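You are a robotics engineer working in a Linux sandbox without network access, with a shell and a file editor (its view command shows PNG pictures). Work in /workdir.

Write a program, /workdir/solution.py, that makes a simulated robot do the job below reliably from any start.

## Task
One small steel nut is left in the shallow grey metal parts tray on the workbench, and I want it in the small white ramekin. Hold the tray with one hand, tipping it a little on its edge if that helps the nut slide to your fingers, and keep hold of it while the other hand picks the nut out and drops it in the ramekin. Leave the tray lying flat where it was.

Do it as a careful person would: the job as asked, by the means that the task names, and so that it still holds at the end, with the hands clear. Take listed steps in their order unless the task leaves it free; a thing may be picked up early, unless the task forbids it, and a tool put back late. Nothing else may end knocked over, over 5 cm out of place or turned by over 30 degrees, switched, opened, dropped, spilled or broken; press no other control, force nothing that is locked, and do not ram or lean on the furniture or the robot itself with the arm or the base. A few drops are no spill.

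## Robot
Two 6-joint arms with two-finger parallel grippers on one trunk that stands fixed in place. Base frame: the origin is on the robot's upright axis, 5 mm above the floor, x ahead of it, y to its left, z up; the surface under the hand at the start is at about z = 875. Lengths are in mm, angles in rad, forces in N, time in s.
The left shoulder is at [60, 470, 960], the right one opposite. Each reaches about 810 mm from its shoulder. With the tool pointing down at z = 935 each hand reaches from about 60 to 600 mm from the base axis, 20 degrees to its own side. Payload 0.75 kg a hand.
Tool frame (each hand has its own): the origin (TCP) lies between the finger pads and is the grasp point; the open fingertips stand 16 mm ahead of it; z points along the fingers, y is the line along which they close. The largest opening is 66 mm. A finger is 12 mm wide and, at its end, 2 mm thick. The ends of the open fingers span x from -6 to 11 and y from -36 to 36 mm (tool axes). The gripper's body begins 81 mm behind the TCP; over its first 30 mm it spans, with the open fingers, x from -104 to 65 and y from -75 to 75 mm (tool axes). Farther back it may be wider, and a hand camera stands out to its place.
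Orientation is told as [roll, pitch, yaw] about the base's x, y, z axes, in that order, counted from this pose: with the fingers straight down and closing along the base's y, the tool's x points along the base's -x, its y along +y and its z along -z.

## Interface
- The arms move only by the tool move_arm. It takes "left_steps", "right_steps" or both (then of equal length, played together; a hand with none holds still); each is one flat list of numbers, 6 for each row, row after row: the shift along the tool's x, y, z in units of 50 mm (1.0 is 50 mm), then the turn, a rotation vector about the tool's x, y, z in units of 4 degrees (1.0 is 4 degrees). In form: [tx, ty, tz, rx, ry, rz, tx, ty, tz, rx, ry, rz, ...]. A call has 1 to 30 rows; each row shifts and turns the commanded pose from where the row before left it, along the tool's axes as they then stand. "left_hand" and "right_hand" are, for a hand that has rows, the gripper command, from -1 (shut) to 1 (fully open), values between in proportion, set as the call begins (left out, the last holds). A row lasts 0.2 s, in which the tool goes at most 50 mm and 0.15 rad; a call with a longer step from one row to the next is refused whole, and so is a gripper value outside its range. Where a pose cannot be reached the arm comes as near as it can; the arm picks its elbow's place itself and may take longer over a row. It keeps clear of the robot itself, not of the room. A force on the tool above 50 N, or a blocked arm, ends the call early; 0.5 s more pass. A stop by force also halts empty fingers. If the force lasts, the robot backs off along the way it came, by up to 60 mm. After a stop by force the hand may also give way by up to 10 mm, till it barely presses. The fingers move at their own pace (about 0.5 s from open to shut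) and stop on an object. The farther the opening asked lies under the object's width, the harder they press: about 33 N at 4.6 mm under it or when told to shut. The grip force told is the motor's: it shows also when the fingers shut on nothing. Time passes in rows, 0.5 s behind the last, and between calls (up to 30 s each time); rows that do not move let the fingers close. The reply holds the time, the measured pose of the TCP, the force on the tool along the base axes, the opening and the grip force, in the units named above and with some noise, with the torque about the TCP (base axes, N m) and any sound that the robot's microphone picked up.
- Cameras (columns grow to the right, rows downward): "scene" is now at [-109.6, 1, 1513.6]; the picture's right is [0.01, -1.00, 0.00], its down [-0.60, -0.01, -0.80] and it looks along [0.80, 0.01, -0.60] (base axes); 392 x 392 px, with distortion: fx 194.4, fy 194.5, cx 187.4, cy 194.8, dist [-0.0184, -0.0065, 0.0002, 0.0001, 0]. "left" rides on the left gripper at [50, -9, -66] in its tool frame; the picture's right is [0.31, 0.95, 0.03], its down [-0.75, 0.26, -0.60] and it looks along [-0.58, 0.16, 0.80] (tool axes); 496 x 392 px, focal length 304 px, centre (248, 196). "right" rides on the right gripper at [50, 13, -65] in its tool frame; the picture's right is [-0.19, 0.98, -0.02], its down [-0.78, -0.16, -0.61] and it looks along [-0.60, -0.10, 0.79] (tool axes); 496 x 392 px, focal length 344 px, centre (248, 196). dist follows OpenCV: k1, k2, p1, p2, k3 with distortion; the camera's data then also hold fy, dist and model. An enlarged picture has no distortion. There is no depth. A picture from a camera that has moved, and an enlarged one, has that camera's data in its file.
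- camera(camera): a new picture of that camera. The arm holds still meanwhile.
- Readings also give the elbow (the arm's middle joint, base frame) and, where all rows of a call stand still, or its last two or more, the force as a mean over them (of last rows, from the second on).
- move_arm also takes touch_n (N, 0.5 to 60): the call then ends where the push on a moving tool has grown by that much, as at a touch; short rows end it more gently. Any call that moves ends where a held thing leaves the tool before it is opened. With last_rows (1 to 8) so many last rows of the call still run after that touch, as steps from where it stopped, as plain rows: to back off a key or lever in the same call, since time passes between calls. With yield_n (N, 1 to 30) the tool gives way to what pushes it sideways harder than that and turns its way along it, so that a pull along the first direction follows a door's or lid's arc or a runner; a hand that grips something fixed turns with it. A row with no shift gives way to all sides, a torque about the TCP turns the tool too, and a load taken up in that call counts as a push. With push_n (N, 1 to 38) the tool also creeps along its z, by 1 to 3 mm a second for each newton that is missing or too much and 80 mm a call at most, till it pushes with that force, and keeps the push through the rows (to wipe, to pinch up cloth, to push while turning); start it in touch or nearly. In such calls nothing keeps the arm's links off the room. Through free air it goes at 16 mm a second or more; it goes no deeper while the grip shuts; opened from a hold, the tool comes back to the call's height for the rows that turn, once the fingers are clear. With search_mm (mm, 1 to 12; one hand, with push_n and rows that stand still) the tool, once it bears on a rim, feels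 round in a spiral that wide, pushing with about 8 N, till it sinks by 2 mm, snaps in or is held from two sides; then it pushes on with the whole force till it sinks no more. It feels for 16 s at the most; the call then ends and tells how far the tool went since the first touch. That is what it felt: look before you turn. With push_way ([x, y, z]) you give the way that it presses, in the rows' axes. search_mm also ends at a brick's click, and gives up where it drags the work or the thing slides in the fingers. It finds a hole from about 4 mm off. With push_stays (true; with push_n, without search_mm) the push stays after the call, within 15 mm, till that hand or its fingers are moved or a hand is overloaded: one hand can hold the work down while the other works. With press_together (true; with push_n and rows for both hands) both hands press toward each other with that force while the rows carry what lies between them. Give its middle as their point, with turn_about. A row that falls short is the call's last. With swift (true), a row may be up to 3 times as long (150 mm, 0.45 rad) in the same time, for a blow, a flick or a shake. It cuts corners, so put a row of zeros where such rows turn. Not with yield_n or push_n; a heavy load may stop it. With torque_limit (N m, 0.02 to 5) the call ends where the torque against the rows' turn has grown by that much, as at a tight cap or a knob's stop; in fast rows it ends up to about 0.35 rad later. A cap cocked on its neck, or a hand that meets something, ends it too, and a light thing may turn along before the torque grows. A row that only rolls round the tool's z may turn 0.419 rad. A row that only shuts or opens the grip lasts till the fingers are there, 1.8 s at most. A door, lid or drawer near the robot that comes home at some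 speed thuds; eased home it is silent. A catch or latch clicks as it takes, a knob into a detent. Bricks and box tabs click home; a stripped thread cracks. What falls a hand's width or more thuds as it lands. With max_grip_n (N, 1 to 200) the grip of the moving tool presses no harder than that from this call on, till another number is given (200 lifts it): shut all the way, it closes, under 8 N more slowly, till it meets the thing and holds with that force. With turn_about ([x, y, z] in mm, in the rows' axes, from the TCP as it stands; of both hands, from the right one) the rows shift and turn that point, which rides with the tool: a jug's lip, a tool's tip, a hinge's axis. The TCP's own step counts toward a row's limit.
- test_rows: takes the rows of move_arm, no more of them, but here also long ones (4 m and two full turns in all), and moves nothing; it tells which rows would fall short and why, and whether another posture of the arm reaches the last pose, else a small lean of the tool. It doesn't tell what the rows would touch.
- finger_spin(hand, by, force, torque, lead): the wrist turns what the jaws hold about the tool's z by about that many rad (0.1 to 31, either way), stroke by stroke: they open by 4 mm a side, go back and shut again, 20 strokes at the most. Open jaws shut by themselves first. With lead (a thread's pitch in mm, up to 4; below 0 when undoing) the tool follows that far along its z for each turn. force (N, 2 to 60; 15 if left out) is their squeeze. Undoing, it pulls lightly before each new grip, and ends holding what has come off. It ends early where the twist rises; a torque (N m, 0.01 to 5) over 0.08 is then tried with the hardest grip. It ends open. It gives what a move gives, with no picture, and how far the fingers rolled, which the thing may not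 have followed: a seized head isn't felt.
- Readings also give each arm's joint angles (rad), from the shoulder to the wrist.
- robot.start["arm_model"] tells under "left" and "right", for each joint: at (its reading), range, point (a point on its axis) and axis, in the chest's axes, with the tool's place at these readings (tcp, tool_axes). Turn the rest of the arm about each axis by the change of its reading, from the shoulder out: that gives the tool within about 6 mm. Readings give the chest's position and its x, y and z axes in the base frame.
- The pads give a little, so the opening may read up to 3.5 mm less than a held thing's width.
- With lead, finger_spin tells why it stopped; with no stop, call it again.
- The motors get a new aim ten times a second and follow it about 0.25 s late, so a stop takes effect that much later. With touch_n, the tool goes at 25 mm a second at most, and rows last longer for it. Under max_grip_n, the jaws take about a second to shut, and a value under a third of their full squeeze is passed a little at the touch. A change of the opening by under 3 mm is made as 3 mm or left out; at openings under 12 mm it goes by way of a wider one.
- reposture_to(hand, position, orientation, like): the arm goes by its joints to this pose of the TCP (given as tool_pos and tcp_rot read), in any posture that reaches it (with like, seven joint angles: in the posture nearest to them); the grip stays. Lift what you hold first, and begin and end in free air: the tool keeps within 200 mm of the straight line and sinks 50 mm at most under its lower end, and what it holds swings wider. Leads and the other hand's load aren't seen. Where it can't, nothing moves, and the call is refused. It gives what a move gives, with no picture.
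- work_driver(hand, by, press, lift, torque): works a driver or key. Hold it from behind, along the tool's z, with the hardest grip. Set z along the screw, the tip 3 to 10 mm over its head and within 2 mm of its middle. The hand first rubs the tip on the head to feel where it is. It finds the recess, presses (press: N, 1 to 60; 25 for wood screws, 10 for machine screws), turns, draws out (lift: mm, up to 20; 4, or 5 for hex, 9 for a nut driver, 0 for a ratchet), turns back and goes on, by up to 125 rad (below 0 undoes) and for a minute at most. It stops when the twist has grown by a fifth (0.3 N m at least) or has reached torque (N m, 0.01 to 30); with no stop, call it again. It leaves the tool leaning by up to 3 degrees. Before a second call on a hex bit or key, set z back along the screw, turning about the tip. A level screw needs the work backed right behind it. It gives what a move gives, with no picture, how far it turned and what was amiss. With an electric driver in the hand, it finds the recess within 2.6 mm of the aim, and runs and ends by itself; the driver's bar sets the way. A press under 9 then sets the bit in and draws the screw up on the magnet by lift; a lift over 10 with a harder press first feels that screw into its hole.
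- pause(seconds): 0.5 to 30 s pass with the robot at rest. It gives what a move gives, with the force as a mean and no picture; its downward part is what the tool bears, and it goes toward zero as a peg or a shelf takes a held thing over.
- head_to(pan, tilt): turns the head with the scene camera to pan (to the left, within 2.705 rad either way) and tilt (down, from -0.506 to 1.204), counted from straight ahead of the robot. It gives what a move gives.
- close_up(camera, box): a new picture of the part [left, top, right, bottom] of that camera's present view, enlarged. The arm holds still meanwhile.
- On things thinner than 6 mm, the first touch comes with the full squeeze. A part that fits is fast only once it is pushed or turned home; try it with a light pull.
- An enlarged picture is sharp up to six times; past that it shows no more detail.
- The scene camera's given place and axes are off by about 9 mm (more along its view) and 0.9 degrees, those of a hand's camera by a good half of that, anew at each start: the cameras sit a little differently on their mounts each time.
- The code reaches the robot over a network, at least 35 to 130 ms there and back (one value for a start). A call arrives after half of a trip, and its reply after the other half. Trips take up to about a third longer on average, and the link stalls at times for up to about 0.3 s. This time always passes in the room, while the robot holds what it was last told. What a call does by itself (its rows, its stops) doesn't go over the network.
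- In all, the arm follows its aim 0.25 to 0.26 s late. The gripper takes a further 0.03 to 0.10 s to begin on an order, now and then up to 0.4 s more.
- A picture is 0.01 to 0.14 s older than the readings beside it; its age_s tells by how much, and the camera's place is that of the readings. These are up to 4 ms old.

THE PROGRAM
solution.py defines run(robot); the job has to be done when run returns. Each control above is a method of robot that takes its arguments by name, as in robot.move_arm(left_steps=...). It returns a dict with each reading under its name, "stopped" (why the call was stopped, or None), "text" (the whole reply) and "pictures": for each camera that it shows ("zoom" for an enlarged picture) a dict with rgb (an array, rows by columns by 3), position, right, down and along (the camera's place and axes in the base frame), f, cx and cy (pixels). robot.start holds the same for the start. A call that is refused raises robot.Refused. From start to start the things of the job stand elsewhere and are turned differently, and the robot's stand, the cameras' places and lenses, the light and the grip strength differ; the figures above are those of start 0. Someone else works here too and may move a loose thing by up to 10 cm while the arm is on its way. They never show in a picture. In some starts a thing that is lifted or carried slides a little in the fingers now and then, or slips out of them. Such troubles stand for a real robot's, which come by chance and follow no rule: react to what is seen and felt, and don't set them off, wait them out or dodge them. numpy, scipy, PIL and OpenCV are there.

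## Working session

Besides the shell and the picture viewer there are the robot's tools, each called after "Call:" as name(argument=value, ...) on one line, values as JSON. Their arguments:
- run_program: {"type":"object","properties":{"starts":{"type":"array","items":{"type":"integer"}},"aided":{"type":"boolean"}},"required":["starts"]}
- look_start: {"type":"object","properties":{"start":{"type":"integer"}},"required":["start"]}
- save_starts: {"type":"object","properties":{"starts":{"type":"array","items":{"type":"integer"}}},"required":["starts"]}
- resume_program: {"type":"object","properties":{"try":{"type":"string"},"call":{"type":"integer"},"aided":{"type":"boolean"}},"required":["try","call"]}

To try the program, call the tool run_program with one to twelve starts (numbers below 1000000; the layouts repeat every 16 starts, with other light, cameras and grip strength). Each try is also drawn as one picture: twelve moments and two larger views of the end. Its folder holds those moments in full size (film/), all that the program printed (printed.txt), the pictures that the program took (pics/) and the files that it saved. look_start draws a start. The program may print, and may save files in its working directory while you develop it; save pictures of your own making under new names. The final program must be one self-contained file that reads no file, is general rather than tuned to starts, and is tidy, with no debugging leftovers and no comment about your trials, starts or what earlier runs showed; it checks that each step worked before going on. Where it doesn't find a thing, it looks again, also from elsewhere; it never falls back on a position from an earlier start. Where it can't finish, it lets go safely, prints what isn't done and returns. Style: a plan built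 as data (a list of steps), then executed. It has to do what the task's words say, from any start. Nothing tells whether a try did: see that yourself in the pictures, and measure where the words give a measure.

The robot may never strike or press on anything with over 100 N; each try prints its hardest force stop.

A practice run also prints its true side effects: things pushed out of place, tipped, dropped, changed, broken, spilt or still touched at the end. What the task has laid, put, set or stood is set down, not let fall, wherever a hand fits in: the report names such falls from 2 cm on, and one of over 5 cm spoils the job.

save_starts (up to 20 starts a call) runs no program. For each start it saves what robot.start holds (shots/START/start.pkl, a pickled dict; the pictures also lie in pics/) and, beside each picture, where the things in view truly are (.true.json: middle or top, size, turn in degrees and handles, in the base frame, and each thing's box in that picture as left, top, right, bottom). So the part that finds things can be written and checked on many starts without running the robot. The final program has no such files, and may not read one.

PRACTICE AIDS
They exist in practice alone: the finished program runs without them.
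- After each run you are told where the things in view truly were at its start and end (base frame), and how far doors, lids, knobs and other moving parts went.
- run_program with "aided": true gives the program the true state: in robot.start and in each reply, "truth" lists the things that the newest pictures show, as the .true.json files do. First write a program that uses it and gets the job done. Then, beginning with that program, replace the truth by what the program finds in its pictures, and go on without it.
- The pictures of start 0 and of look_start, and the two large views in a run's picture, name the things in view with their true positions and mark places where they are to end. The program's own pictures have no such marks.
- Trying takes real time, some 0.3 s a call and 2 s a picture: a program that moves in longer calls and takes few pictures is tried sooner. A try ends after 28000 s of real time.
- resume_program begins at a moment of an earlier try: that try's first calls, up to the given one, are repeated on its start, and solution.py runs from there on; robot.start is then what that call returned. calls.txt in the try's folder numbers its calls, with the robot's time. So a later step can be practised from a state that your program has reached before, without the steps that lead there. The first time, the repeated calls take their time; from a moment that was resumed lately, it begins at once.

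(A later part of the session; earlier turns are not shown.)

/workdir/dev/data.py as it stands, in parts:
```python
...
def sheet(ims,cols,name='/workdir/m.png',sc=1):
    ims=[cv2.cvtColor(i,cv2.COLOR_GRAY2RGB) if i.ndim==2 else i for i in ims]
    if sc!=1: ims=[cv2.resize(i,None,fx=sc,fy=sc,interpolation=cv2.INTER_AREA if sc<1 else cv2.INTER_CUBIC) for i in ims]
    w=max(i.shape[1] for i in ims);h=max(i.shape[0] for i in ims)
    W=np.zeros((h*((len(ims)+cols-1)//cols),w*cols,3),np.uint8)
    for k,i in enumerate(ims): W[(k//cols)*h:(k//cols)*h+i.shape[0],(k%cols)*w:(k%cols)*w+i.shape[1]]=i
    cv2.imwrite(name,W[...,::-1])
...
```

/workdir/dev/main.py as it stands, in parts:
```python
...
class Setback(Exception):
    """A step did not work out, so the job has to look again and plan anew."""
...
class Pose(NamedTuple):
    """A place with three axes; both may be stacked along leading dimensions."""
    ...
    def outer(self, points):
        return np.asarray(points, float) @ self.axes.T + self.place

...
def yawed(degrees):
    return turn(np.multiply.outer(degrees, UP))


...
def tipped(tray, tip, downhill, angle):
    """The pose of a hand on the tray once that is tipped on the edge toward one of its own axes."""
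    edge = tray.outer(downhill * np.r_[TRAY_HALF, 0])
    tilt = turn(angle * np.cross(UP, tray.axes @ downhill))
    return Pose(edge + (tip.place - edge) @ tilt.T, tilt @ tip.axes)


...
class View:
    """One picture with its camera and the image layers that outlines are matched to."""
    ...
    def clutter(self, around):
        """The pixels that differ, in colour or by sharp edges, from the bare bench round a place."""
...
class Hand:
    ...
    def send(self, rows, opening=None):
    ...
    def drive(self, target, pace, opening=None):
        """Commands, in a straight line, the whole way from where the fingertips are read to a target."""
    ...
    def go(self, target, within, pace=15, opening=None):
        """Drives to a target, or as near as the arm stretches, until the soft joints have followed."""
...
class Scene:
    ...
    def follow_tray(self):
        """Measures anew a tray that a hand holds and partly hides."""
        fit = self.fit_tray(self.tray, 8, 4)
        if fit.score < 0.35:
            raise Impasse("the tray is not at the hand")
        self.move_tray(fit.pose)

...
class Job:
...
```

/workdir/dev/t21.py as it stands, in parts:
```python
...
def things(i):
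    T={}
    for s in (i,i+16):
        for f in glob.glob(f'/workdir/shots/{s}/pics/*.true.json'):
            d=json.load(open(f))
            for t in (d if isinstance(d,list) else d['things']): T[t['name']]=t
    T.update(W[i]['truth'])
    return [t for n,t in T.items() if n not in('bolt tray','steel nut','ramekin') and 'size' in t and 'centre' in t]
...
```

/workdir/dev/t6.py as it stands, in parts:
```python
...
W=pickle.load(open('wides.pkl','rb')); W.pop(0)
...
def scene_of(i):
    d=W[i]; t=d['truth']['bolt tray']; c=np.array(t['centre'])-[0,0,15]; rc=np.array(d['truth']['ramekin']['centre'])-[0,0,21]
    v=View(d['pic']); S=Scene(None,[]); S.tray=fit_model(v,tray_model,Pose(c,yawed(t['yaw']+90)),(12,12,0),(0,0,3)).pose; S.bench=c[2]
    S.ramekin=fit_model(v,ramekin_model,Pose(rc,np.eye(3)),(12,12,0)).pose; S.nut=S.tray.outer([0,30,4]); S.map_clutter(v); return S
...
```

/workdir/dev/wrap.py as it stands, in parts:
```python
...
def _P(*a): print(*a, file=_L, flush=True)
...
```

```bash
cd /workdir; sed -n 900,1250p dev/main.py
```

```text
    bounds = [(-1, 0.2), (5, 42), (-230, 120), (-200, 200), (-120, 120), (-15, 31), (-100, 100), (0, 38)]
    found = differential_evolution(costs, bounds, popsize=14, maxiter=150, tol=0.02, atol=1, seed=0, polish=False,
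                                   vectorized=True, updating="deferred")
    grip, slide, pick, drop = stances(found.x[:, None])
    grip, pick, drop = (Pose(tip.place[0], tip.axes[0]) for tip in (grip, pick, drop))
    return Choice(found.fun, risks(found.x[:, None])[0], holder, Stance(grip, slide[0], pick, drop), downhill)


# ---------------------------------------------------------------- the job

class Step(NamedTuple):
    what: str
    action: Callable
    arguments: tuple = ()


class Job:
    def __init__(self, robot):
        readings = dict(robot.start)
        self.hands = [Hand(robot, readings, name) for name in ("right", "left")]
        self.scene = Scene(robot, self.hands)
        self.holder = self.risk_of_hold = self.home = self.picked_at = None
        self.nut_is_in = False

    def other(self, hand):
        return self.hands[1 - self.hands.index(hand)]

    def free_hands(self):
        return [hand for hand in self.hands if hand is not self.holder]

    def look(self, hand):
        return hand.look(self.other(hand))

    def tray_is_at(self, goal, distance, angle):
        tray = self.scene.tray
        return norm(goal.place - tray.place) < distance and norm(turn_of(goal.axes @ tray.axes.T)) < angle

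    def tray_is_home(self):
        return self.home is None or self.tray_is_at(self.home, 9, 4)

    def check_hold(self):
        if not self.holder.holds(WALL_WIDTHS):
            raise Setback("the hand has no hold of the tray")

    def check_nut(self, hand):
        if not hand.holds(NUT_WIDTHS):
            raise Setback("the nut is not in the fingers")

    # Looking

    def survey(self):
        self.scene.survey(self.holder is not None)

    def face_tray(self, hand, heading):
        """Looks at the whole tray with a hand, which thereby learns its own pose."""
        tray = self.scene.tray
        hand.shift, hand.twist = self.other(hand).shift.copy(), np.eye(3)
        hand.go(hand.viewpoint(tray.outer([0, 0, TRAY_HEIGHT / 2]), heading), 20, 40, FULL_OPENING)
        fit = fit_model(self.look(hand), tray_model, tray, (13, 13, 10), (3, 3, 3.5), pivot=hand.tip.place,
                        blurs=(6, 4, 2, 1), crowd=240)
        if fit.score < 0.42 or norm(tray.inner(hand.read_tip.place) - fit.pose.inner(hand.tip.place)) > 48:
            raise Setback("the tray is not where it was seen")
        hand.settle(tray, fit.pose.shifted(SAG * UP))

    def sight_ramekin(self, hand, doubt):
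        """Looks at the ramekin with a hand, which thereby learns its own place."""
        ramekin = self.scene.ramekin
        fit = fit_model(self.look(hand), ramekin_model, ramekin, (doubt, doubt, 2), blurs=(8, 4, 2, 1))
        if fit.score < 0.26 or norm(fit.pose.place - ramekin.place) > 36:
            raise Setback("the ramekin is not where it was seen")
        hand.settle(ramekin, fit.pose)

    def face_ramekin(self, hand, heading):
        hand.go(hand.viewpoint(self.scene.ramekin.outer([0, 0, RAMEKIN_HEIGHT / 2]), heading), 20, 40, FULL_OPENING)
        self.sight_ramekin(hand, 14)

    def nut_searches(self):
        """Searches for the nut with the scene camera, then from several sides with each free hand."""
        scene, areas = self.scene, self.scene.nut_areas()
        for places, half in areas:
            yield scene.find_nut(scene.zoom(places.mean(0), half), places, 1)
        for hand in self.free_hands():
            for face, thing in ((self.face_tray, scene.tray), (self.face_ramekin, scene.ramekin)):
                for heading in search_headings(scene, hand, self.other(hand), thing.place):
                    with suppress(Setback):
                        face(hand, heading)
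                        view = self.look(hand)
                        yield best_of(scene.find_nut(view, places, 1) for places, _ in areas)
            self.withdraw(hand)

    def locate_nut(self):
        if self.nut_is_in:
            return
        best = best_of([])
        for fit in self.nut_searches():
            best = best_of([best, fit])
            if best.score > SURE_NUT:
                break
        for hand in self.free_hands():
            self.withdraw(hand)
        if best.score < LIKELY_NUT:
            raise Impasse("the nut is not to be seen")
        self.scene.nut, self.nut_is_in = best.pose.place, self.scene.in_ramekin(best.pose.place)

    def sight_nut(self, hand):
        """Measures the nut's place from near by, and tells whether it is in sight at all."""
        scene, view = self.scene, self.look(hand)
        fit = scene.find_nut(view, scene.resting(scene.nut + grid(22, 22, 1.0)), 2)
        in_sight = scene.in_sight(view, scene.nut + circle(NUT_RADIUS, 2, 6)).all()
        if fit.score > (LIKELY_NUT if in_sight else SURE_NUT):
            scene.nut = fit.pose.place
            return True
        if in_sight:
            raise Setback("the nut is not where it was seen")
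        return False

    def check_things(self):
        scene, ramekin = self.scene, self.scene.ramekin
        self.survey()
        if norm(scene.ramekin.place - ramekin.place) > 12:
            raise Setback("the ramekin has moved")
        fit = next(self.nut_searches())
        if fit.score > SURE_NUT and norm(fit.pose.place - scene.nut) > 7:
            raise Setback("the nut has moved")

    def check_tray(self):
        self.survey()
        if not self.tray_is_home():
            raise Setback("it lies somewhere else")

    # Acting

    def hold_tray(self, hand, grip):
        tray = self.scene.tray
        self.face_tray(hand, heading_of(-grip.axes[:, 0]))
        hand.go(grip.backed(90), 20, 30, WALL_OPENING)
        hand.go(grip.backed(40), 8)
        self.scene.follow_tray()
        if not self.tray_is_at(tray, 7, 4):
            raise Setback("it has been moved")
        hand.go(grip, 6, 12)
        self.holder = hand
        hand.grip(SHUT)
        self.check_hold()
        self.home = self.home or tray

    def slide_tray(self, goal, distance, angle):
        """Slides the held tray flat along the bench until the scene camera sees it at a goal."""
        scene, hand = self.scene, self.holder
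        for _ in range(7):
            scene.follow_tray()
            if self.tray_is_at(goal, distance, angle):
                return
            tray, tip = scene.tray, hand.tip
            hand.drive(tip.carried(tray, goal), 10)
            scene.move_tray(tray.shifted(level(hand.tip.place - tip.place)))
            self.check_hold()
        raise Setback("the tray does not slide to its place")

    def tip_tray(self, downhill):
        """Tips the held tray on an edge, just steeply enough for the nut to creep to the fingers' place."""
        scene, hand = self.scene, self.holder
        flat, angle, (places, half) = hand.tip, FIRST_TILT, scene.nut_areas()[0]
        try:
            hand.drive(tipped(scene.tray, flat, downhill, angle), 12)
            for _ in range(24):
                view, before = scene.zoom(scene.tray.place, half), scene.nut
                view.camera = view.camera.carried(hand.tip, flat)
                fit = scene.find_nut(view, places, 1)
                scene.nut = fit.pose.place if fit.score > LIKELY_NUT else before
                progress = (scene.nut - before) @ scene.tray.axes @ downhill
                if scene.way_to_fingers(hand) @ downhill < 10 + progress:
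                    break
                steeper = tipped(scene.tray, flat, downhill, angle + 2)
                if progress < 5 and angle < STEEPEST_TILT and hand.reaches(steeper):
                    angle += 2
                    hand.drive(steeper, 12)
                self.check_hold()
        finally:
            hand.go(flat, 5, 12)
        scene.follow_tray()

    def pick_nut(self, hand, axes, opening):
        def at_nut():
            return Pose(self.scene.nut + 5 * abs(axes[2, 0]) * UP, axes)

        self.face_tray(hand, heading_of(-axes[:, 0]))
        if not hand.reaches(at_nut()):
            raise Setback("it is out of reach")
        for _ in range(3):
            hand.go(at_nut().backed(80), 20, 30, opening)
            if not self.sight_nut(hand) and outside_ramekin(self.scene.ramekin, self.scene.nut) < RAMEKIN_HEIGHT:
                with suppress(Setback):
                    self.sight_ramekin(hand, 8)
            for back, within in ((45, 9), (20, 7)):
                hand.go(at_nut().backed(back), within)
                self.sight_nut(hand)
            hand.touch_down(at_nut())
            self.sight_nut(hand)
            miss = (hand.tip.place - self.scene.nut) @ yawed(heading_of(axes[:, 1]))
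            if (abs(miss[:2]) < [7, 3.5]).all():
                break
            hand.draw_back(50, 20)
        else:
            raise Setback("the fingers do not get round it")
        self.check_hold()
        hand.grip(SHUT)
        self.picked_at = hand.tip
        self.check_nut(hand)
        hand.draw_back(LIFT, 9)
        self.check_nut(hand)

    def drop_nut(self, hand, drop):
        scene = self.scene
        for back, doubt in ((62, 14), (40, 3)):
            hand.go(drop.backed(back), 14, 20)
            self.check_nut(hand)
            self.sight_ramekin(hand, doubt)
        hand.go(drop, 6, 10)
        self.check_hold()
        hand.grip(hand.width + 7)
        hand.draw_back(LIFT, 15)
        fit = scene.find_nut(self.look(hand), scene.nut_areas()[1][0], 2)
        self.nut_is_in = fit.score > SURE_NUT and scene.in_ramekin(fit.pose.place)
        if not self.nut_is_in:
            raise Setback("the nut does not show in the ramekin")
        scene.nut = fit.pose.place

    def withdraw(self, hand):
        """Takes a hand out of the way; a nut that it still has is first laid back where it came from."""
        if self.picked_at and hand.holds(NUT_WIDTHS):
            self.rise(hand, LIFT)
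            for back in (LIFT, 25, 5):
                hand.go(self.picked_at.backed(back), 14)
            hand.grip(NUT_OPENING)
        self.rise(hand, SAFE_HEIGHT)
        hand.park()

    def rise(self, hand, height):
        """Draws the fingers out of a vessel along themselves, then goes straight up."""
        bench = self.scene.bench or WORK_AREA[2]
        lacking = bench + LIFT - hand.tip.place[2]
        if lacking > 15:
            hand.draw_back(lacking / -hand.tip.axes[2, 2], 20)
        lacking = bench + height - hand.tip.place[2]
        if lacking > 20:
            hand.go(hand.tip.shifted(lacking * UP), 25, 30)

    def let_go(self):
        hand, self.holder = self.holder, None
        hand.drive(hand.tip.shifted(6 * UP), 6, NUT_OPENING)
        hand.grip(NUT_OPENING)
        self.withdraw(hand)

    # Planning

    def looking_plan(self):
        plan = [Step("clear the view", self.withdraw, (hand,)) for hand in self.free_hands()]
        if self.holder and not self.holder.holds(WALL_WIDTHS):
            plan += [Step("let go of the tray", self.let_go)]
        return plan + [Step("find the tray and the ramekin", self.survey), Step("find the nut", self.locate_nut)]

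    def working_plan(self):
        plan, tray = [], self.scene.tray
        if not self.nut_is_in or not (self.holder or self.tray_is_home()):
            _, _, holder, stance, downhill = self.best_choice()
            picker = self.other(holder)
            if not self.holder:
                plan += [Step("take hold of the tray", self.hold_tray, (holder, stance.grip))]
            if not self.nut_is_in:
                plan += [Step("bring the tray within reach", self.slide_tray, (tray.shifted(stance.slide), 8, 4))]
                if downhill is not None:
                    return plan + [Step("let the nut slide to the fingers", self.tip_tray, (downhill,))]
                opening = self.scene.opening_for_nut()
                plan += [Step("find the things as planned", self.check_things),
                         Step("pick the nut up", self.pick_nut, (picker, stance.pick.axes, opening)),
                         Step("drop the nut in the ramekin", self.drop_nut, (picker, stance.drop)),
                         Step("take the picking hand away", self.withdraw, (picker,))]
        if plan or self.holder:
            plan += [Step("put the tray where it was", self.slide_tray, (self.home or tray, 4, 2)),
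                     Step("let go of the tray", self.let_go)]
        return plan + [Step("see that the tray lies where it was", self.check_tray)]

    def leaving_plan(self):
        plan = [Step("take the hand away", self.withdraw, (hand,)) for hand in self.free_hands()]
        if self.holder and self.holder.holds(WALL_WIDTHS):
            plan += [Step("put the tray where it was", self.slide_tray, (self.home, 4, 2))]
        return plan + [Step("let go of the tray", self.let_go)] * bool(self.holder)

    def choices(self, holder):
        """The stance to pick the nut up and, if that is risky where the nut lies, the one to tip the tray."""
        scene, holds = self.scene, holder is self.holder
        picking = choose_stance(scene, holder, holds, None if self.nut_is_in else self.other(holder))
        yield picking
        if picking.risk > SMALL_RISK and not self.nut_is_in and outside_tray(scene.tray, scene.nut) < 0:
            for way in np.diag(scene.way_to_fingers(holder)):
                if norm(way) > 28:
                    tipping = choose_stance(scene, holder, holds, downhill=unit(way))
                    yield tipping._replace(cost=tipping.cost + 100 - norm(way))

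    def best_choice(self):
        holders = [self.holder] if self.holder else self.hands
        best = min((choice for holder in holders for choice in self.choices(holder)), key=lambda choice: choice.cost)
        if not self.holder:
            self.risk_of_hold = best.risk
        if best.risk > min(self.risk_of_hold + GREAT_RISK / 2, GREAT_RISK):
            raise Impasse("the hands have no safe way to the things")
        return best


def execute(plan):
    for step in plan:
        try:
            step.action(*step.arguments)
        except Setback as setback:
            raise type(setback)(f"could not {step.what}: {setback}") from setback


def execute_what_works(plan):
    for step in plan:
        try:
            execute([step])
        except Setback as setback:
            print(f"Setback: {setback}.")


def finishes_in_one_hold(job):
    """Looks, plans and works, anew after each setback; if that fails, puts the tray back and lets go."""
    for _ in range(ATTEMPTS_PER_HOLD):
        try:
            execute(job.looking_plan())
            execute(job.working_plan())
            if job.nut_is_in:
                return True
        except Setback as setback:
            print(f"Setback: {setback}.")
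            if isinstance(setback, Impasse):
                break
    execute_what_works(job.leaving_plan())
    return False


def run(robot):
    job = Job(robot)
    if any(finishes_in_one_hold(job) for _ in range(HOLDS)):
        print("Done: the nut is in the ramekin and the tray lies where it was.")
    else:
        print("Not done:", "the tray may not lie where it was." if job.nut_is_in else "the nut is not in the ramekin.")
```

```bash
cd /workdir; cat dev/wrap.py dev/hook_drop.py dev/hook_tip.py dev/ed.py dev/show.py; cat dev/t17.py dev/t21.py
```

```text
import pickle as _pk, sys as _sys, copy as _copy
np.set_printoptions(suppress=True, precision=1, linewidth=220)
_T = {}; _L = None; _FITS = []; _N = [0]
def _P(*a): print(*a, file=_L, flush=True)
_vi = View.__init__
def _vinit(s, p): _vi(s, p); s.rgb = np.array(p["rgb"]); s.n = _N[0]
View.__init__ = _vinit
_fm = fit_model
def fit_model(view, model, guess, *a, **k):
    f = _fm(view, model, guess, *a, **k); name = getattr(model, '__name__', 'nut_model')
    _FITS.append(dict(n=view.n, name=name, rgb=view.rgb, camera=tuple(view.camera), f=view.f, centre=view.centre, open=np.packbits(view.open > .5, 1),
                      guess=tuple(guess), pose=tuple(f.pose), score=f.score, a=a, k=k))
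    if name != "nut_model": _P(f"    #{view.n} fit {name} {f.score:.2f}", f.pose.place - guess.place, turn_of(f.pose.axes @ guess.axes.T))
    return f
_fn = Scene.find_nut
def _lie(A): return 'hole' if A[2,2]>.5 else 'back' if A[2,2]<-.5 else 'side' if abs(A[2,0])<.25 else 'corn'
def _find(S, view, *a):
    k = len(_FITS); f = _fn(S, view, *a)
    _P(f"    #{view.n} nut", *[f"{l} {max([x['score'] for x in _FITS[k:] if _lie(x['pose'][1]) == l], default=0):.2f}" for l in ("hole", "back", "side", "corn")], f.pose and S.tray.inner(f.pose.place), f.pose and round(outside_ramekin(S.ramekin, f.pose.place))); return f
Scene.find_nut = _find
_sh = search_headings
def search_headings(*a):
    h = _sh(*a); _P("  HEADINGS", a[1].name, h); return h
_cs = choose_stance
def choose_stance(*a, **k):
    o = _cs(*a, **k)
    if o[0] < 900: _P("  option", a[1].name, o.downhill, round(o[0]), round(o[1]))
    return o
_dr = Hand.drive
def _drive(s, t, *a, **k):
    try: _dr(s, t, *a, **k)
    finally: _P(f"    #{_N[0]} {s.name} to", t.place, "err", s.tip.place - t.place, "F", np.round(s.readings[s.name + "_force"]), "w", s.width, "d", round(stretch(s.name, s.read_tip)))
Hand.drive = _drive
_se = Hand.settle
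def _settle(s, *a):
    _se(s, *a); _P("        shift", s.shift, "twist", turn_of(s.twist))
Hand.settle = _settle
_bs = Job.best_choice
def _best(s):
    ch = _bs(s); h, st = ch[2:4]; S = s.scene
    d = lambda t: f"{heading_of(-t.axes[:,0]):.0f}/{np.degrees(np.arcsin(-t.axes[2,0])):.0f}"
    _P("  STANCE", round(ch.risk), ch.downhill, h.name, S.tray.inner(st.grip.place), d(st.grip), "slide", st.slide, "pick", d(st.pick), "drop", d(st.drop), "tray", S.tray.place, "ram", S.ramekin.place); return ch
Job.best_choice = _best
_ex = execute
def execute(plan):
    for st in plan:
        _P("STEP", st.what)
        try: _ex([st])
        except Setback as e: _P("SETBACK", e); raise
class _Proxy:
    def __init__(s, r): s._r = r; s.start = r.start; s.Refused = r.Refused
    def __getattr__(s, n):
        def call(**k):
            _N[0] += 1; r = getattr(s._r, n)(**k)
            extra = [l for l in r["text"].splitlines() if any(w in l for w in ("reach", "sound", "heard", "stopped", "thud"))]
            if extra: _P("    !!", extra)
            T = r.get("truth") or []
            for t in (T["things"] if isinstance(T, dict) else T):
                if "centre" in t and t["name"] != "screwdriver":
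                    o = _T.get(t["name"]); c = np.array(t["centre"])
                    if o is None: _T[t["name"]] = c
                    elif norm(o - c) > 1.5: _T[t["name"]] = c; _P("    TRUE", t["name"], c, t.get("yaw"), t.get("tilt"), "rel", c - _T.get("bolt tray", 0))
            return r
        return call
_run = run
def run(robot):
    global _L
    _L = open("log.txt", "w")
    try: _run(_Proxy(robot))
    finally: _pk.dump(_FITS, open("fits.pkl", "wb"))

_dn = Job.drop_nut; _first = [1]
def _drop(s, hand, drop):
    if _first.pop() if _first else 0:
        rng = np.random.default_rng(int(abs(s.home.place[0]) * 1000)); k = rng.integers(3, 15)
        hand.drive(hand.tip.way_to(drop.backed(62), 20)[k], 20); _P("PROBE lets go at", s.scene.tray.inner(hand.tip.place), hand.tip.place); hand.grip(32)
        raise Setback("probe")
    _dn(s, hand, drop)
Job.drop_nut = _drop

def _truth(s):
    r = s.scene.robot.close_up(camera="scene", box=[110, 110, 290, 290]); T = r["truth"]
    T = {t["name"]: t for t in (T["things"] if isinstance(T, dict) else T)}; t, n = T.get("bolt tray"), T.get("steel nut"); h = s.holder
    return f"tray {t and (t['centre'], t['yaw'], t['tilt'])} nut {n and t and (np.array(n['centre']) - t['centre'])} w {h.width} F {np.round(h.readings[h.name + '_force'])}"
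def _tilt(s, way, steps):
    h, tray = s.holder, s.scene.tray; tip = h.tip
    pivot = tray.outer([*(np.array(way) * TRAY_HALF), 0]); axis = np.cross(UP, tray.axes @ [*way, 0]) @ tip.axes
    rows = np.c_[np.zeros((len(steps), 3)), np.outer(steps, axis) / 4]
    h.readings.update(h.robot.move_arm(**{h.name + "_steps": rows.ravel().tolist()}, turn_about=(tip.inner(pivot) + TIP).tolist()))
def _pick(s, hand, axes):
    print("start", _truth(s))
    for way in _WAYS:
        for k in range(1, 8):
            _tilt(s, way, [4]); print(way, 4 * k, _truth(s))
        _tilt(s, way, [-4] * 7); print("back", _truth(s)); s.scene.follow_tray()
    raise SystemExit
Job.pick_nut = _pick
_WAYS = [(0, 1), (1, 0), (0, -1)]
_run1 = run
def run(robot):
    try: _run1(robot)
    except SystemExit: pass
import re
s=open('/workdir/dev/main.py').read()
def rep(a,b,n=1):
    global s
    assert s.count(a)>=1,a
    s=s.replace(a,b,n)
def between(a,b,new):
    global s
    i=s.index(a); j=s.index(b,i) if b else len(s); s=s[:i]+new+s[j:]
from fits import *
import glob,json
# show.py scale run:n,n  (pictures by call number, from fits.pkl)
ims=[]
for a in sys.argv[2:]:
    run,ns=a.split(':'); F=load(run)
    for n in ns.split(','):
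        c=[f for f in F if f['n']==int(n.rstrip('n')) and f['name']!='<lambda>' and (f['name']=='nut_model')==n.endswith('n')]
        if c: ims.append(over(max(c,key=lambda f:f['score'])))
        else: print('none',run,n)
sheet(ims,min(len(ims),4 if float(sys.argv[1])<1 else 3),sc=float(sys.argv[1]))
from t21 import *
class HH(H):
    tip=None
rng=np.random.default_rng(int(sys.argv[1]))
for i in list(W)[int(sys.argv[1])::2]:
    S=scene_of(i); out=[]; J=Job.__new__(Job); J.scene=S; J.hands=[HH('right'),HH('left')]; J.holder=None; J.nut_is_in=False
    c=J.best_choice(); out.append(f"{c.holder.name[0]}{c.risk:.0f} {c.downhill}"); J.holder=c.holder; J.holder.tip=c.stance.grip.shifted(c.stance.slide); S.move_tray(S.tray.shifted(c.stance.slide))
    for name,p in (('near',(-56,30)),('left',(-10,87)),('far',(57,30)),('rt',(0,-60)),('fl',(45,75)),('nr',(-34,-14))):
        S.nut=S.tray.outer([*p,4]); C=list(J.choices(J.holder)); c=min(C,key=lambda c:c.cost); s=c.stance
        tips=[s.grip.shifted(s.slide)]+([tipped(S.tray,s.grip,c.downhill,24).shifted(s.slide)] if c.downhill is not None else [])
        g=min([gap(t,'right',tip)[0] for t in things(i) for tip in tips])
        out.append(f"{name} {C[0].risk:.0f}"+(f">T{c.risk:.0f}" if c.downhill is not None else "")+f" s{s.slide[0]:.0f},{s.slide[1]:.0f} g{g:.0f}")
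    print(f"{i:2}",'|'.join(out),flush=True)
from t6 import *
import json
def things(i):
    T={}
    for s in (i,i+16):
        for f in glob.glob(f'/workdir/shots/{s}/pics/*.true.json'):
            d=json.load(open(f))
            for t in (d if isinstance(d,list) else d['things']): T[t['name']]=t
    T.update(W[i]['truth'])
    return [t for n,t in T.items() if n not in('bolt tray','steel nut','ramekin') and 'size' in t and 'centre' in t]
def gap(t,name,tip):
    m,r=arm_balls(name,tip); m=np.r_[m,np.linspace(m[-1],SHOULDERS[name],6)]; r=np.r_[r,[45]*6]
    q=abs((m-t['centre'])@yawed(t.get('yaw',0)))-np.array(t['size'])/2
    g=norm(np.maximum(q,0))-r; return g.min(),g.argmin()
if __name__=='__main__':
  for i in list(W)[int(sys.argv[1])::2]:
    S=scene_of(i)
    o=[(*choose_stance(S,H(a),H(b),w),a,b,w) for a,b in(('right','left'),('left','right')) for w in range(4)]
    c,r,s,a,b,w=min(o,key=lambda a:a[0])
    G=sorted((*gap(t,n,tip),t['name'],k) for t in things(i) for k,n,tip in(('grip',a,s.grip),('slid',a,s.grip.shifted(s.slide)),('pick',b,s.pick),('drop',b,s.drop)))
    print(f"{i:2}",a[0],w,round(r),S.tray.inner(s.grip.place)[:2],desc(s.grip),s.slide[:2],desc(s.pick),desc(s.drop),' | '.join(f"{g:.0f} b{j} {n[-12:]} {k}" for g,j,n,k in G[:3]),flush=True)
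```

```bash
cd /workdir/dev; cat t6.py; sed -i 's/g=min(\[gap(t,.right.,tip)\[0\] for t in things(i) for tip in tips\])/g,gb,gn=min([(*gap(t,"right",tip),t["name"][-6:]) for t in things(i) for tip in tips])/; s/ g{g:.0f}")/ g{g:.0f}"+(f"{gn}{gb}" if g<15 else ""))/' t17.py; export OMP_NUM_THREADS=1 OPENBLAS_NUM_THREADS=1; (time python t17.py 0 > a.txt) 2>&1 | grep real & python t17.py 1 > b.txt; wait; cat a.txt b.txt | sort -n
```

```text
import main,time,sys
from main import *; from data import *
np.set_printoptions(suppress=True,precision=0,linewidth=200)
W=pickle.load(open('wides.pkl','rb')); W.pop(0)
class H(Hand):
    def __init__(s,n):
        s.name=n; s.side=np.sign(SHOULDERS[n][1]); s.shift=np.zeros(3); s.twist=np.eye(3); s.lens=Pose(np.array([50,0,-66.])-TIP,np.array([[0,1,0],[-.8,0,-.6],[-.6,0,.8]]).T)
def scene_of(i):
    d=W[i]; t=d['truth']['bolt tray']; c=np.array(t['centre'])-[0,0,15]; rc=np.array(d['truth']['ramekin']['centre'])-[0,0,21]
    v=View(d['pic']); S=Scene(None,[]); S.tray=fit_model(v,tray_model,Pose(c,yawed(t['yaw']+90)),(12,12,0),(0,0,3)).pose; S.bench=c[2]
    S.ramekin=fit_model(v,ramekin_model,Pose(rc,np.eye(3)),(12,12,0)).pose; S.nut=S.tray.outer([0,30,4]); S.map_clutter(v); return S
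def desc(t): return f'{heading_of(-t.axes[:,0]):4.0f}/{np.degrees(np.arcsin(-t.axes[2,0])):3.0f}'
if __name__=='__main__':
  ims=[]
  for i in W:
    t0=time.time(); S=scene_of(i); t1=time.time()
    o=[(*choose_stance(S,H(a),H(b),w),a,w) for a,b in(('right','left'),('left','right')) for w in range(4)]
    o.sort(key=lambda a:a[0])
    for c,r,s,a,w in o[:1]: print(i,a,w,round(c),round(r),'grip',S.tray.inner(s.grip.place)[:2],desc(s.grip),'slide',s.slide[:2],'pick',desc(s.pick),'drop',desc(s.drop))
    0 and print('      ',[(a[0],w,round(c)) for c,r,s,a,w in o[2:]],round(t1-t0,1),round(time.time()-t1,1))
    h=(S.air_gaps<0).sum(2)*6; im=cv2.applyColorMap(np.clip(h,0,255).astype(np.uint8),cv2.COLORMAP_TURBO)[...,::-1].copy(); im[(h==0)&(S.floor_gaps<0)]=128
    im=cv2.resize(im,None,fx=3,fy=3,interpolation=0); px=lambda p:(((p-S.corner)/2+1)[...,1::-1]).astype(np.int32)
    s=o[0][2]; a=o[0][3]; b='left' if a=='right' else 'right'
    cv2.polylines(im,[px(S.tray.outer(tray_ring(0,0))),px(S.tray.outer(tray_ring(0,0))+s.slide),px(S.ramekin.outer(circle(42,0,20)))],0,(255,255,255))
    for n,t,col in((a,s.grip.shifted(s.slide),(255,0,255)),(b,s.pick,(0,255,0)),(b,s.drop,(255,255,0))):
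        for m,r in zip(*arm_balls(n,t)): cv2.circle(im,px(m).tolist(),int(r/2),col,1)
    im=im[::-1,::-1].copy(); cv2.putText(im,str(i),(200,25),0,0.8,(255,255,255),2); ims.append(im)
  sheet(ims,4)
real	1m13.221s
 1 r0 None|near 361>T4 s-33,-46 g28|left 358>T0 s1,0 g32|far 106>T1 s16,5 g26|rt 2212>T6 s-33,-48 g27|fl 274>T0 s1,0 g32|nr 326>T4 s-33,-46 g28
 2 r0 None|near 163>T0 s-32,-65 g32|left 309>T0 s-0,0 g46|far 93>T1 s1,0 g23|rt 1951>T0 s-37,-77 g40|fl 82>T0 s-0,0 g46|nr 425>T0 s-32,-65 g32
 3 r0 None|near 414>T0 s-7,-4 g51|left 616>T0 s1,0 g43|far 392>T0 s0,-0 g43|rt 2578>T0 s0,-0 g57|fl 379>T0 s1,0 g43|nr 795>T0 s-7,-4 g51
 4 r0 None|near 361>T0 s-1,-1 g35|left 610>T1 s-27,2 g32|far 356>T0 s-0,-1 g34|rt 3147>T0 s-0,-0 g34|fl 347>T0 s-0,-1 g34|nr 722>T0 s-0,-0 g34
 5 r0 None|near 136>T0 s-2,-2 g5r boot21|left 529>T0 s-0,1 g13r boot18|far 171>T0 s13,4 g29|rt 1820>T0 s-10,-13 g32|fl 54>T0 s-0,1 g13r boot18|nr 620>T0 s-2,-2 g5r boot21
 6 r2 None|near 238>T103 s0,-100 g-23r boot15|left 611>T2 s3,-3 g22|far 372>T1 s32,-33 g33|rt 1953>T35 s13,-113 g-1r boot14|fl 118>T2 s3,-3 g22|nr 574>T35 s13,-113 g-1r boot14
 7 r0 None|near 880>T0 s-1,1 g42|left 888>T0 s-0,-0 g20|far 393>T0 s0,0 g38|rt 3117>T0 s0,-1 g42|fl 572>T0 s-0,-0 g20|nr 818>T0 s-1,1 g42
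 8 r0 None|near 206>T0 s-43,-31 g12r boot20|left 616>T0 s-0,-1 g8r boot17|far 374>T0 s-1,-0 g46|rt 2267>T0 s-37,-46 g41|fl 79>T0 s-0,-1 g8r boot17|nr 599>T0 s-43,-31 g12r boot20
 9 r0 None|near 987>T1 s-8,-12 g43|left 1252>T1 s3,2 g38|far 502>T0 s1,2 g49|rt 3163>T8 s26,-62 g49|fl 700>T1 s3,2 g38|nr 808>T1 s-8,-12 g43
10 r1 None|near 141>T2 s-42,-25 g20|left 535>T0 s1,0 g24|far 171>T0 s-1,-0 g38|rt 1785>T1 s-27,-26 g22|fl 54>T0 s1,0 g24|nr 649>T1 s-27,-26 g22
11 r0 None|near 179>T4 s-48,14 g5eeswax0|left 586>T1 s-0,-0 g17|far 360>T1 s14,10 g37|rt 2216>T1 s33,-76 g19|fl 86>T1 s-0,-0 g17|nr 689>T4 s-48,14 g5eeswax0
12 r3 None|near 210>T3 s-105,26 g37|left 602>T0 s0,1 g31|far 252>T0 s-1,0 g51|rt 1612>T74 s-26,-65 g22|fl 70>T0 s0,1 g31|nr 565>T3 s-105,26 g37
13 r0 None|near 134>T52 s-25,-79 g-1 brush1|left 502>T0 s-1,-0 g16|far 188>T0 s-0,-0 g25|rt 1818>T11 s-26,-67 g2 brush1|fl 53>T0 s-1,-0 g16|nr 548>T11 s-26,-67 g2 brush1
14 r0 None|near 362>T1 s-5,-60 g20|left 633>T0 s-0,-1 g34|far 371>T1 s12,-6 g34|rt 2446>T0 s-5,-64 g42|fl 275>T0 s-0,-1 g34|nr 660>T1 s-5,-60 g20
15 r6 None|near 973>T8 s5,-133 g49|left 909>T0 s0,0 g62|far 719>T0 s0,0 g83|rt 3819>T2 s3,-72 g56|fl 784>T0 s0,0 g62|nr 994>T2 s3,-72 g56
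```

Call:
look_start(start=6)

```text
t: 0.0
left_tool_pos: [300.6, 187.7, 1111.8]
left_tcp_rot: [0.011, 0.01, 0.0]
left_force: [0.3, -0.3, 0.4]
left_moment: [0.04, 0.05, 0.02]
left_grip_width: 66.1
left_grip_force: 0.2
left_joint angles: [0.864, 0.066, 0.0, 1.316, 0.002, 1.773, 0.862]
left_elbow: [111.1, 410.1, 1255.0]
right_tool_pos: [275.4, -91.2, 1111.0]
right_tcp_rot: [-0.014, 0.007, 0.002]
right_force: [0.7, 1.5, 0.4]
right_moment: [-0.06, 0.02, -0.01]
right_grip_width: 66.1
right_grip_force: 0.0
right_joint angles: [1.054, 0.321, 0.0, 0.963, 0.0, 1.873, 1.052]
right_elbow: [135.0, -339.2, 1226.1]
chest position: [-0.0, 0.2, 960.0]
chest axes: [[1.0, 0.0003, 0.0], [-0.0003, 1.0, 0.0], [0.0, 0.0, 1.0]]
head pan, tilt: [0.052, 0.944]
pictures: runs/018_start6/pics/000_scene.png, runs/018_start6/pics/000_right.png, runs/018_start6/pics/000_left.png
```

```bash
cd /workdir/dev; cat > t30.py <<'E'
from t21 import *
for i in W:
    T={t['name']:t for t in things(i)}
    tr=W[i]['truth']
    b=[t for n,t in T.items() if 'boot' in n][0]
    print(i,'tray',np.array(tr['bolt tray']['centre']),round(tr['bolt tray']['yaw']),'ram',np.array(tr['ramekin']['centre']),'boot',np.array(b['centre']),np.array(b['size']),round(b['yaw']))
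print([(t['name'],np.array(t['centre']),np.array(t['size'])) for t in things(6)])
E
python t30.py
```

```text
1 tray [530.  27. 896.] -89 ram [424. 186. 902.] boot [ 378. -239.  901.] [ 60. 160.  40.] -49
2 tray [534.  28. 893.] -92 ram [358. 154. 899.] boot [ 352. -249.  898.] [ 60. 160.  40.] -41
3 tray [546. -97. 896.] -85 ram [383.  76. 902.] boot [ 401. -386.  901.] [ 60. 160.  40.] -63
4 tray [ 613. -165.  890.] -96 ram [517.  50. 896.] boot [ 426. -405.  895.] [ 60. 160.  40.] -100
5 tray [489.   9. 891.] -90 ram [418. 208. 897.] boot [ 342. -242.  896.] [ 60. 160.  40.] -59
6 tray [528.  40. 899.] -92 ram [311. 142. 905.] boot [ 351. -221.  904.] [ 60. 160.  40.] -81
7 tray [552. -85. 902.] -87 ram [388.  28. 908.] boot [ 393. -332.  907.] [ 60. 160.  40.] -87
8 tray [518. -26. 896.] -91 ram [314.  53. 902.] boot [ 322. -278.  901.] [ 60. 160.  40.] -104
9 tray [ 563. -100.  896.] -96 ram [406.  87. 902.] boot [ 423. -593. 1067.] [297. 115. 372.] -151
10 tray [562. -51. 890.] -85 ram [350. 150. 896.] boot [ 544. -501. 1061.] [297. 115. 372.] -123
11 tray [581. -69. 894.] -88 ram [352.  53. 900.] boot [ 536. -539. 1065.] [297. 115. 372.] -123
12 tray [560. -46. 901.] -94 ram [425. 178. 907.] boot [ 448. -500. 1072.] [297. 115. 372.] -138
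13 tray [568.  32. 886.] -85 ram [330. 147. 892.] boot [ 450. -234.  891.] [ 60. 160.  40.] -45
14 tray [517.   4. 898.] -92 ram [343. 110. 904.] boot [ 355. -214.  903.] [ 60. 160.  40.] -118
15 tray [ 593. -123.  891.] -84 ram [405.  35. 897.] boot [ 492. -388.  896.] [ 60. 160.  40.] -87
[('tin of beeswax', array([388., -83., 894.]), array([84., 84., 20.])), ('boot brush', array([ 351., -221.,  904.]), array([ 60., 160.,  40.])), ('empty ginger beer can', array([304., 397., 941.]), array([ 66.,  66., 115.])), ('rubber boot', array([ 444., -404., 1070.]), array([297., 115., 372.])), ('empty lemonade can', array([307., 499., 941.]), array([ 66.,  66., 115.])), ('empty tonic can', array([405., 590., 941.]), array([ 66.,  66., 115.]))]
```

View /workdir/runs/018_start6/pics/000_scene.png

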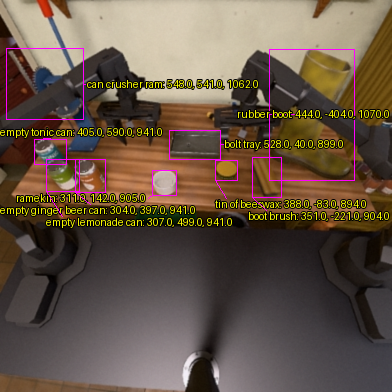

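```bash
cd /workdir/dev; cat > t31.py <<'E'
from t21 import *
ims=[]
for i in (5,6,8,13):
    d=W[i]; S=scene_of(i); v=View(d['pic']); im=np.array(d['pic']['rgb']).astype(np.uint8).copy()
    c=v.clutter((S.tray.place+S.ramekin.place)/2)
    im2=im.copy(); im2[c>0.5]=(im2[c>0.5]*0.5+[127,0,0]).astype(np.uint8)
    ims+= [im2]
    h=(S.air_gaps<0).sum(2)*6; m=cv2.applyColorMap(np.clip(h,0,255).astype(np.uint8),cv2.COLORMAP_TURBO)[...,::-1].copy()
    m=cv2.resize(m,None,fx=3,fy=3,interpolation=0); px=lambda p:(((p-S.corner)/2+1)[...,1::-1]).astype(np.int32)
    for t in things(i):
        r=Pose(np.array(t['centre']),yawed(t['yaw'])).outer(np.c_[np.array([[-1,-1],[-1,1],[1,1],[1,-1]])*np.array(t['size'][:2])/2,np.zeros(4)])
        cv2.polylines(m,[px(r)],1,(255,255,255))
    ims.append(cv2.resize(m[::-1,::-1].copy(),im.shape[1::-1]))
    print(i,[(np.array(t['centre']),round(t['yaw'])) for t in things(i) if t['name']=='rubber boot'])
sheet(ims,4,sc=0.6)
E
python t31.py
```

```text
5 [(array([ 366., -479., 1062.]), -63)]
6 [(array([ 444., -404., 1070.]), -110)]
8 [(array([ 374., -503., 1067.]), -92)]
13 [(array([ 545., -455., 1057.]), -49)]
```

View /workdir/m.png

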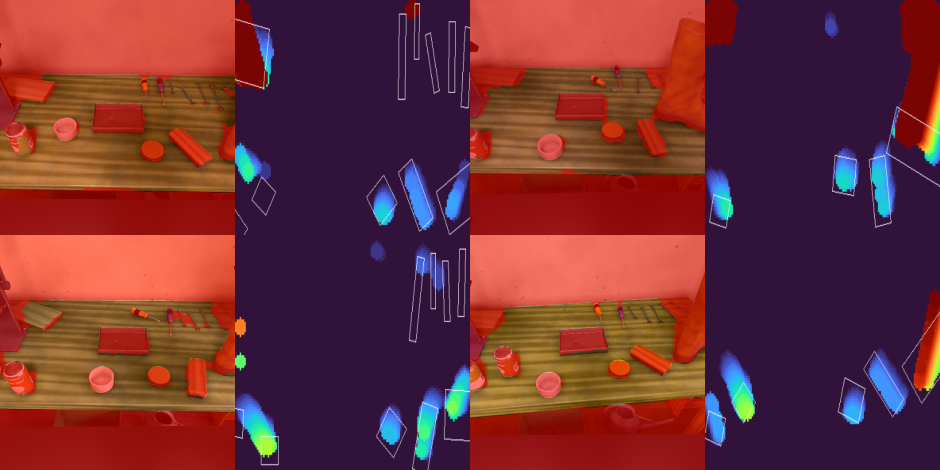

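```bash
cd /workdir; cat > dev/hook_awk.py <<'E'

_ct = Job.check_things; _first = [1]
_ALL = [[(0, 1)], [(1, 0)], [(0, -1)], [(-1, 0)], [(0, 1), (1, 0)], [(0, -1), (-1, 0)], [(1, 0), (0, -1)], [(-1, 0), (0, 1)]]
def _check(s):
    if _first.pop() if _first else 0:
        h = s.holder
        for way in _ALL[int(abs(s.home.place[0]) * 1000) % 8]:
            flat = h.tip; d = np.array([*way, 0.0])
            h.drive(tipped(s.scene.tray, flat, d, 14), 12); h.drive(tipped(s.scene.tray, flat, d, 27), 12); h.send(np.zeros((4, 6)))
            h.drive(tipped(s.scene.tray, flat, d, 12), 12); h.go(flat, 5, 12); s.scene.follow_tray(); _P("PROBE tipped", way)
        raise Setback("probe")
    _ct(s)
Job.check_things = _check
E
cat dev/main.py dev/wrap.py dev/hook_awk.py > solution.py; python -c "import solution"
```

```text
(no output)
```

Call:
run_program(starts=[400,401,403,404,406,412], aided=true)

```text
start 400: the program ran to its end; ended at 164 s after 134 calls; force stops 0; side effects: none; picture: runs/019_start400/film.png
truly, at the start (base frame, mm): bolt tray middle [574.0, -62.0, 890.0], turned -97.0 degrees; steel nut middle [578.0, -32.0, 882.0], turned -97.0 degrees; ramekin middle [421.0, 35.0, 896.0], turned 176.0 degrees; tin of beeswax middle [396.0, -154.0, 885.0], turned -92.0 degrees; boot brush middle [393.0, -283.0, 895.0], turned -87.0 degrees; empty ginger beer can middle [419.0, 344.0, 932.0], turned -141.0 degrees; empty lemonade can middle [414.0, 441.0, 932.0], turned -72.0 degrees; rubber boot middle [361.0, -525.0, 1061.0], turned -112.0 degrees
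truly, at the end (base frame, mm): bolt tray middle [573.0, -60.0, 890.0], turned -96.0 degrees; steel nut middle [425.0, 28.0, 883.0], turned -114.0 degrees; ramekin middle [421.0, 35.0, 896.0], turned 176.0 degrees
truly, parts that move: can crusher ram slides from 0 (shut) to 122 (open) mm: -0 at the start, -0 to -0 on the way, -0 at the end; can crusher lever turns from 0 (shut) to 115 (open) degrees: -0 at the start, -0 to -0 on the way, -0 at the end
Setback: could not find the things as planned: probe.
Done: the nut is in the ramekin and the tray lies where it was.

start 401: the program ran to its end; ended at 120 s after 92 calls; force stops 0; side effects: none; picture: runs/019_start401/film.png
truly, at the start (base frame, mm): bolt tray middle [530.0, 27.0, 896.0], turned -89.0 degrees; ramekin middle [424.0, 186.0, 902.0], turned -169.0 degrees; tin of beeswax middle [342.0, -88.0, 891.0], turned -91.0 degrees; empty ginger beer can middle [399.0, 359.0, 938.0], turned -66.0 degrees; boot brush middle [378.0, -239.0, 901.0], turned -49.0 degrees; empty lemonade can middle [302.0, 481.0, 938.0], turned -73.0 degrees; rubber boot middle [468.0, -454.0, 1067.0], turned -77.0 degrees; can crusher ram middle [525.0, 529.0, 1058.0], slid to -0.0 (shut 0.0, open 122.0); empty tonic can middle [356.0, 572.0, 938.0], turned -94.0 degrees; can crusher lever middle [571.0, 495.0, 1244.0], turned to -0.0 degrees (shut 0.0, open 115.0)
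truly, at the end (base frame, mm): bolt tray middle [532.0, 27.0, 896.0], turned -89.0 degrees; steel nut middle [425.0, 181.0, 889.0], turned -44.0 degrees; ramekin middle [424.0, 186.0, 902.0], turned -169.0 degrees
truly, parts that move: can crusher ram slides from 0 (shut) to 122 (open) mm: -0 at the start, -0 to -0 on the way, -0 at the end; can crusher lever turns from 0 (shut) to 115 (open) degrees: -0 at the start, -0 to -0 on the way, -0 at the end
Setback: could not find the things as planned: probe.
Done: the nut is in the ramekin and the tray lies where it was.

start 403: the program ran to its end; ended at 151 s after 127 calls; force stops 0; side effects: none; picture: runs/019_start403/film.png
truly, at the start (base frame, mm): bolt tray middle [546.0, -97.0, 896.0], turned -85.0 degrees; ramekin middle [383.0, 76.0, 902.0], turned 111.0 degrees; empty ginger beer can middle [277.0, 233.0, 939.0], turned -90.0 degrees; rubber boot middle [512.0, -570.0, 1067.0], turned -46.0 degrees; empty lemonade can middle [347.0, 331.0, 939.0], turned -128.0 degrees; can crusher ram middle [511.0, 403.0, 1059.0], slid to -0.0 (shut 0.0, open 122.0); boot brush middle [401.0, -386.0, 901.0], turned -63.0 degrees; can crusher lever middle [559.0, 372.0, 1244.0], turned to -0.0 degrees (shut 0.0, open 115.0); tin of beeswax middle [372.0, -237.0, 891.0], turned -106.0 degrees; medium jar of damson jam middle [700.0, -856.0, 1192.0], turned -70.0 degrees; empty tonic can middle [276.0, 491.0, 939.0], turned -93.0 degrees
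truly, at the end (base frame, mm): bolt tray middle [545.0, -96.0, 896.0], turned -85.0 degrees; steel nut middle [389.0, 66.0, 890.0], turned -114.0 degrees; ramekin middle [383.0, 76.0, 902.0], turned 111.0 degrees; can crusher lever middle [559.0, 372.0, 1244.0], turned to -0.0 degrees (shut 0.0, open 115.0); empty ginger beer can middle [277.0, 233.0, 939.0], turned -90.0 degrees
truly, parts that move: can crusher ram slides from 0 (shut) to 122 (open) mm: -0 at the start, -0 to -0 on the way, -0 at the end; can crusher lever turns from 0 (shut) to 115 (open) degrees: -0 at the start, -0 to -0 on the way, -0 at the end
Setback: could not find the things as planned: probe.
Setback: could not pick the nut up: it is out of reach.
Done: the nut is in the ramekin and the tray lies where it was.

start 404: the program ran to its end; ended at 147 s after 119 calls; force stops 0; side effects: none; picture: runs/019_start404/film.png
truly, at the start (base frame, mm): bolt tray middle [613.0, -165.0, 890.0], turned -96.0 degrees; steel nut middle [616.0, -135.0, 882.0], turned -96.0 degrees; ramekin middle [517.0, 50.0, 896.0], turned 38.0 degrees; tin of beeswax middle [445.0, -300.0, 885.0], turned -41.0 degrees; empty ginger beer can middle [521.0, 198.0, 932.0], turned -92.0 degrees; boot brush middle [426.0, -405.0, 895.0], turned -100.0 degrees; empty lemonade can middle [491.0, 323.0, 932.0], turned -63.0 degrees; rubber boot middle [411.0, -609.0, 1061.0], turned -115.0 degrees
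truly, at the end (base frame, mm): bolt tray middle [612.0, -159.0, 890.0], turned -96.0 degrees; steel nut middle [526.0, 44.0, 883.0], turned -57.0 degrees; ramekin middle [518.0, 53.0, 896.0], turned 39.0 degrees
truly, parts that move: can crusher ram slides from 0 (shut) to 122 (open) mm: -0 at the start, -0 to -0 on the way, -0 at the end; can crusher lever turns from 0 (shut) to 115 (open) degrees: -0 at the start, -0 to -0 on the way, -0 at the end
Setback: could not find the things as planned: probe.
Setback: could not put the tray where it was: the tray is not at the hand.
Setback: could not put the tray where it was: the tray is not at the hand.
Done: the nut is in the ramekin and the tray lies where it was.

start 406: the program ran to its end; ended at 641 s after 485 calls; force stops 0; side effects: none; picture: runs/019_start406/film.png
truly, at the start (base frame, mm): bolt tray middle [528.0, 40.0, 899.0], turned -92.0 degrees; ramekin middle [311.0, 141.0, 905.0], turned -162.0 degrees; tin of beeswax middle [388.0, -83.0, 894.0], turned -97.0 degrees; boot brush middle [351.0, -221.0, 904.0], turned -81.0 degrees; empty ginger beer can middle [304.0, 396.0, 941.0], turned -103.0 degrees; empty lemonade can middle [307.0, 499.0, 941.0], turned -113.0 degrees; rubber boot middle [444.0, -404.0, 1070.0], turned -110.0 degrees; can crusher ram middle [548.0, 541.0, 1062.0], slid to -0.0 (shut 0.0, open 122.0); empty tonic can middle [405.0, 590.0, 941.0], turned -49.0 degrees; can crusher lever middle [593.0, 505.0, 1247.0], turned to -0.0 degrees (shut 0.0, open 115.0)
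truly, at the end (base frame, mm): bolt tray middle [528.0, 39.0, 899.0], turned -91.0 degrees; steel nut middle [576.0, 128.0, 891.0], turned -61.0 degrees; ramekin middle [311.0, 141.0, 905.0], turned -162.0 degrees; rubber boot middle [444.0, -404.0, 1070.0], turned -110.0 degrees
truly, parts that move: can crusher ram slides from 0 (shut) to 122 (open) mm: -0 at the start, -0 to -0 on the way, -0 at the end; can crusher lever turns from 0 (shut) to 115 (open) degrees: -0 at the start, -0 to -0 on the way, -0 at the end
Setback: could not find the things as planned: probe.
Not done: the nut is not in the ramekin.

start 412: the program ran to its end; ended at 588 s after 429 calls; force stops 0; side effects: none; picture: runs/019_start412/film.png
truly, at the start (base frame, mm): bolt tray middle [560.0, -46.0, 901.0], turned -94.0 degrees; ramekin middle [425.0, 178.0, 907.0], turned -135.0 degrees; empty ginger beer can middle [397.0, 280.0, 944.0], turned -89.0 degrees; rubber boot middle [449.0, -499.0, 1072.0], turned -138.0 degrees; tin of baked beans middle [596.0, -817.0, 877.0], turned -79.0 degrees; tin of beeswax middle [366.0, -174.0, 896.0], turned -98.0 degrees; tin of baked beans middle [591.0, -911.0, 877.0], turned -102.0 degrees; empty lemonade can middle [417.0, 461.0, 944.0], turned -118.0 degrees; sixteen millimetre spanner middle [713.0, -587.0, 889.0], turned -117.0 degrees; tin of sweetcorn middle [698.0, -830.0, 877.0], turned -116.0 degrees
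truly, at the end (base frame, mm): bolt tray middle [556.0, -45.0, 901.0], turned -94.0 degrees; steel nut middle [440.0, 187.0, 895.0], turned -21.0 degrees; ramekin middle [425.0, 178.0, 907.0], turned -135.0 degrees
truly, parts that move: can crusher ram slides from 0 (shut) to 122 (open) mm: -0 at the start, -0 to -0 on the way, -0 at the end; can crusher lever turns from 0 (shut) to 115 (open) degrees: -0 at the start, -0 to -0 on the way, -0 at the end
Setback: could not find the things as planned: probe.
Setback: could not find the nut: the nut is not to be seen.
Done: the nut is in the ramekin and the tray lies where it was.
```

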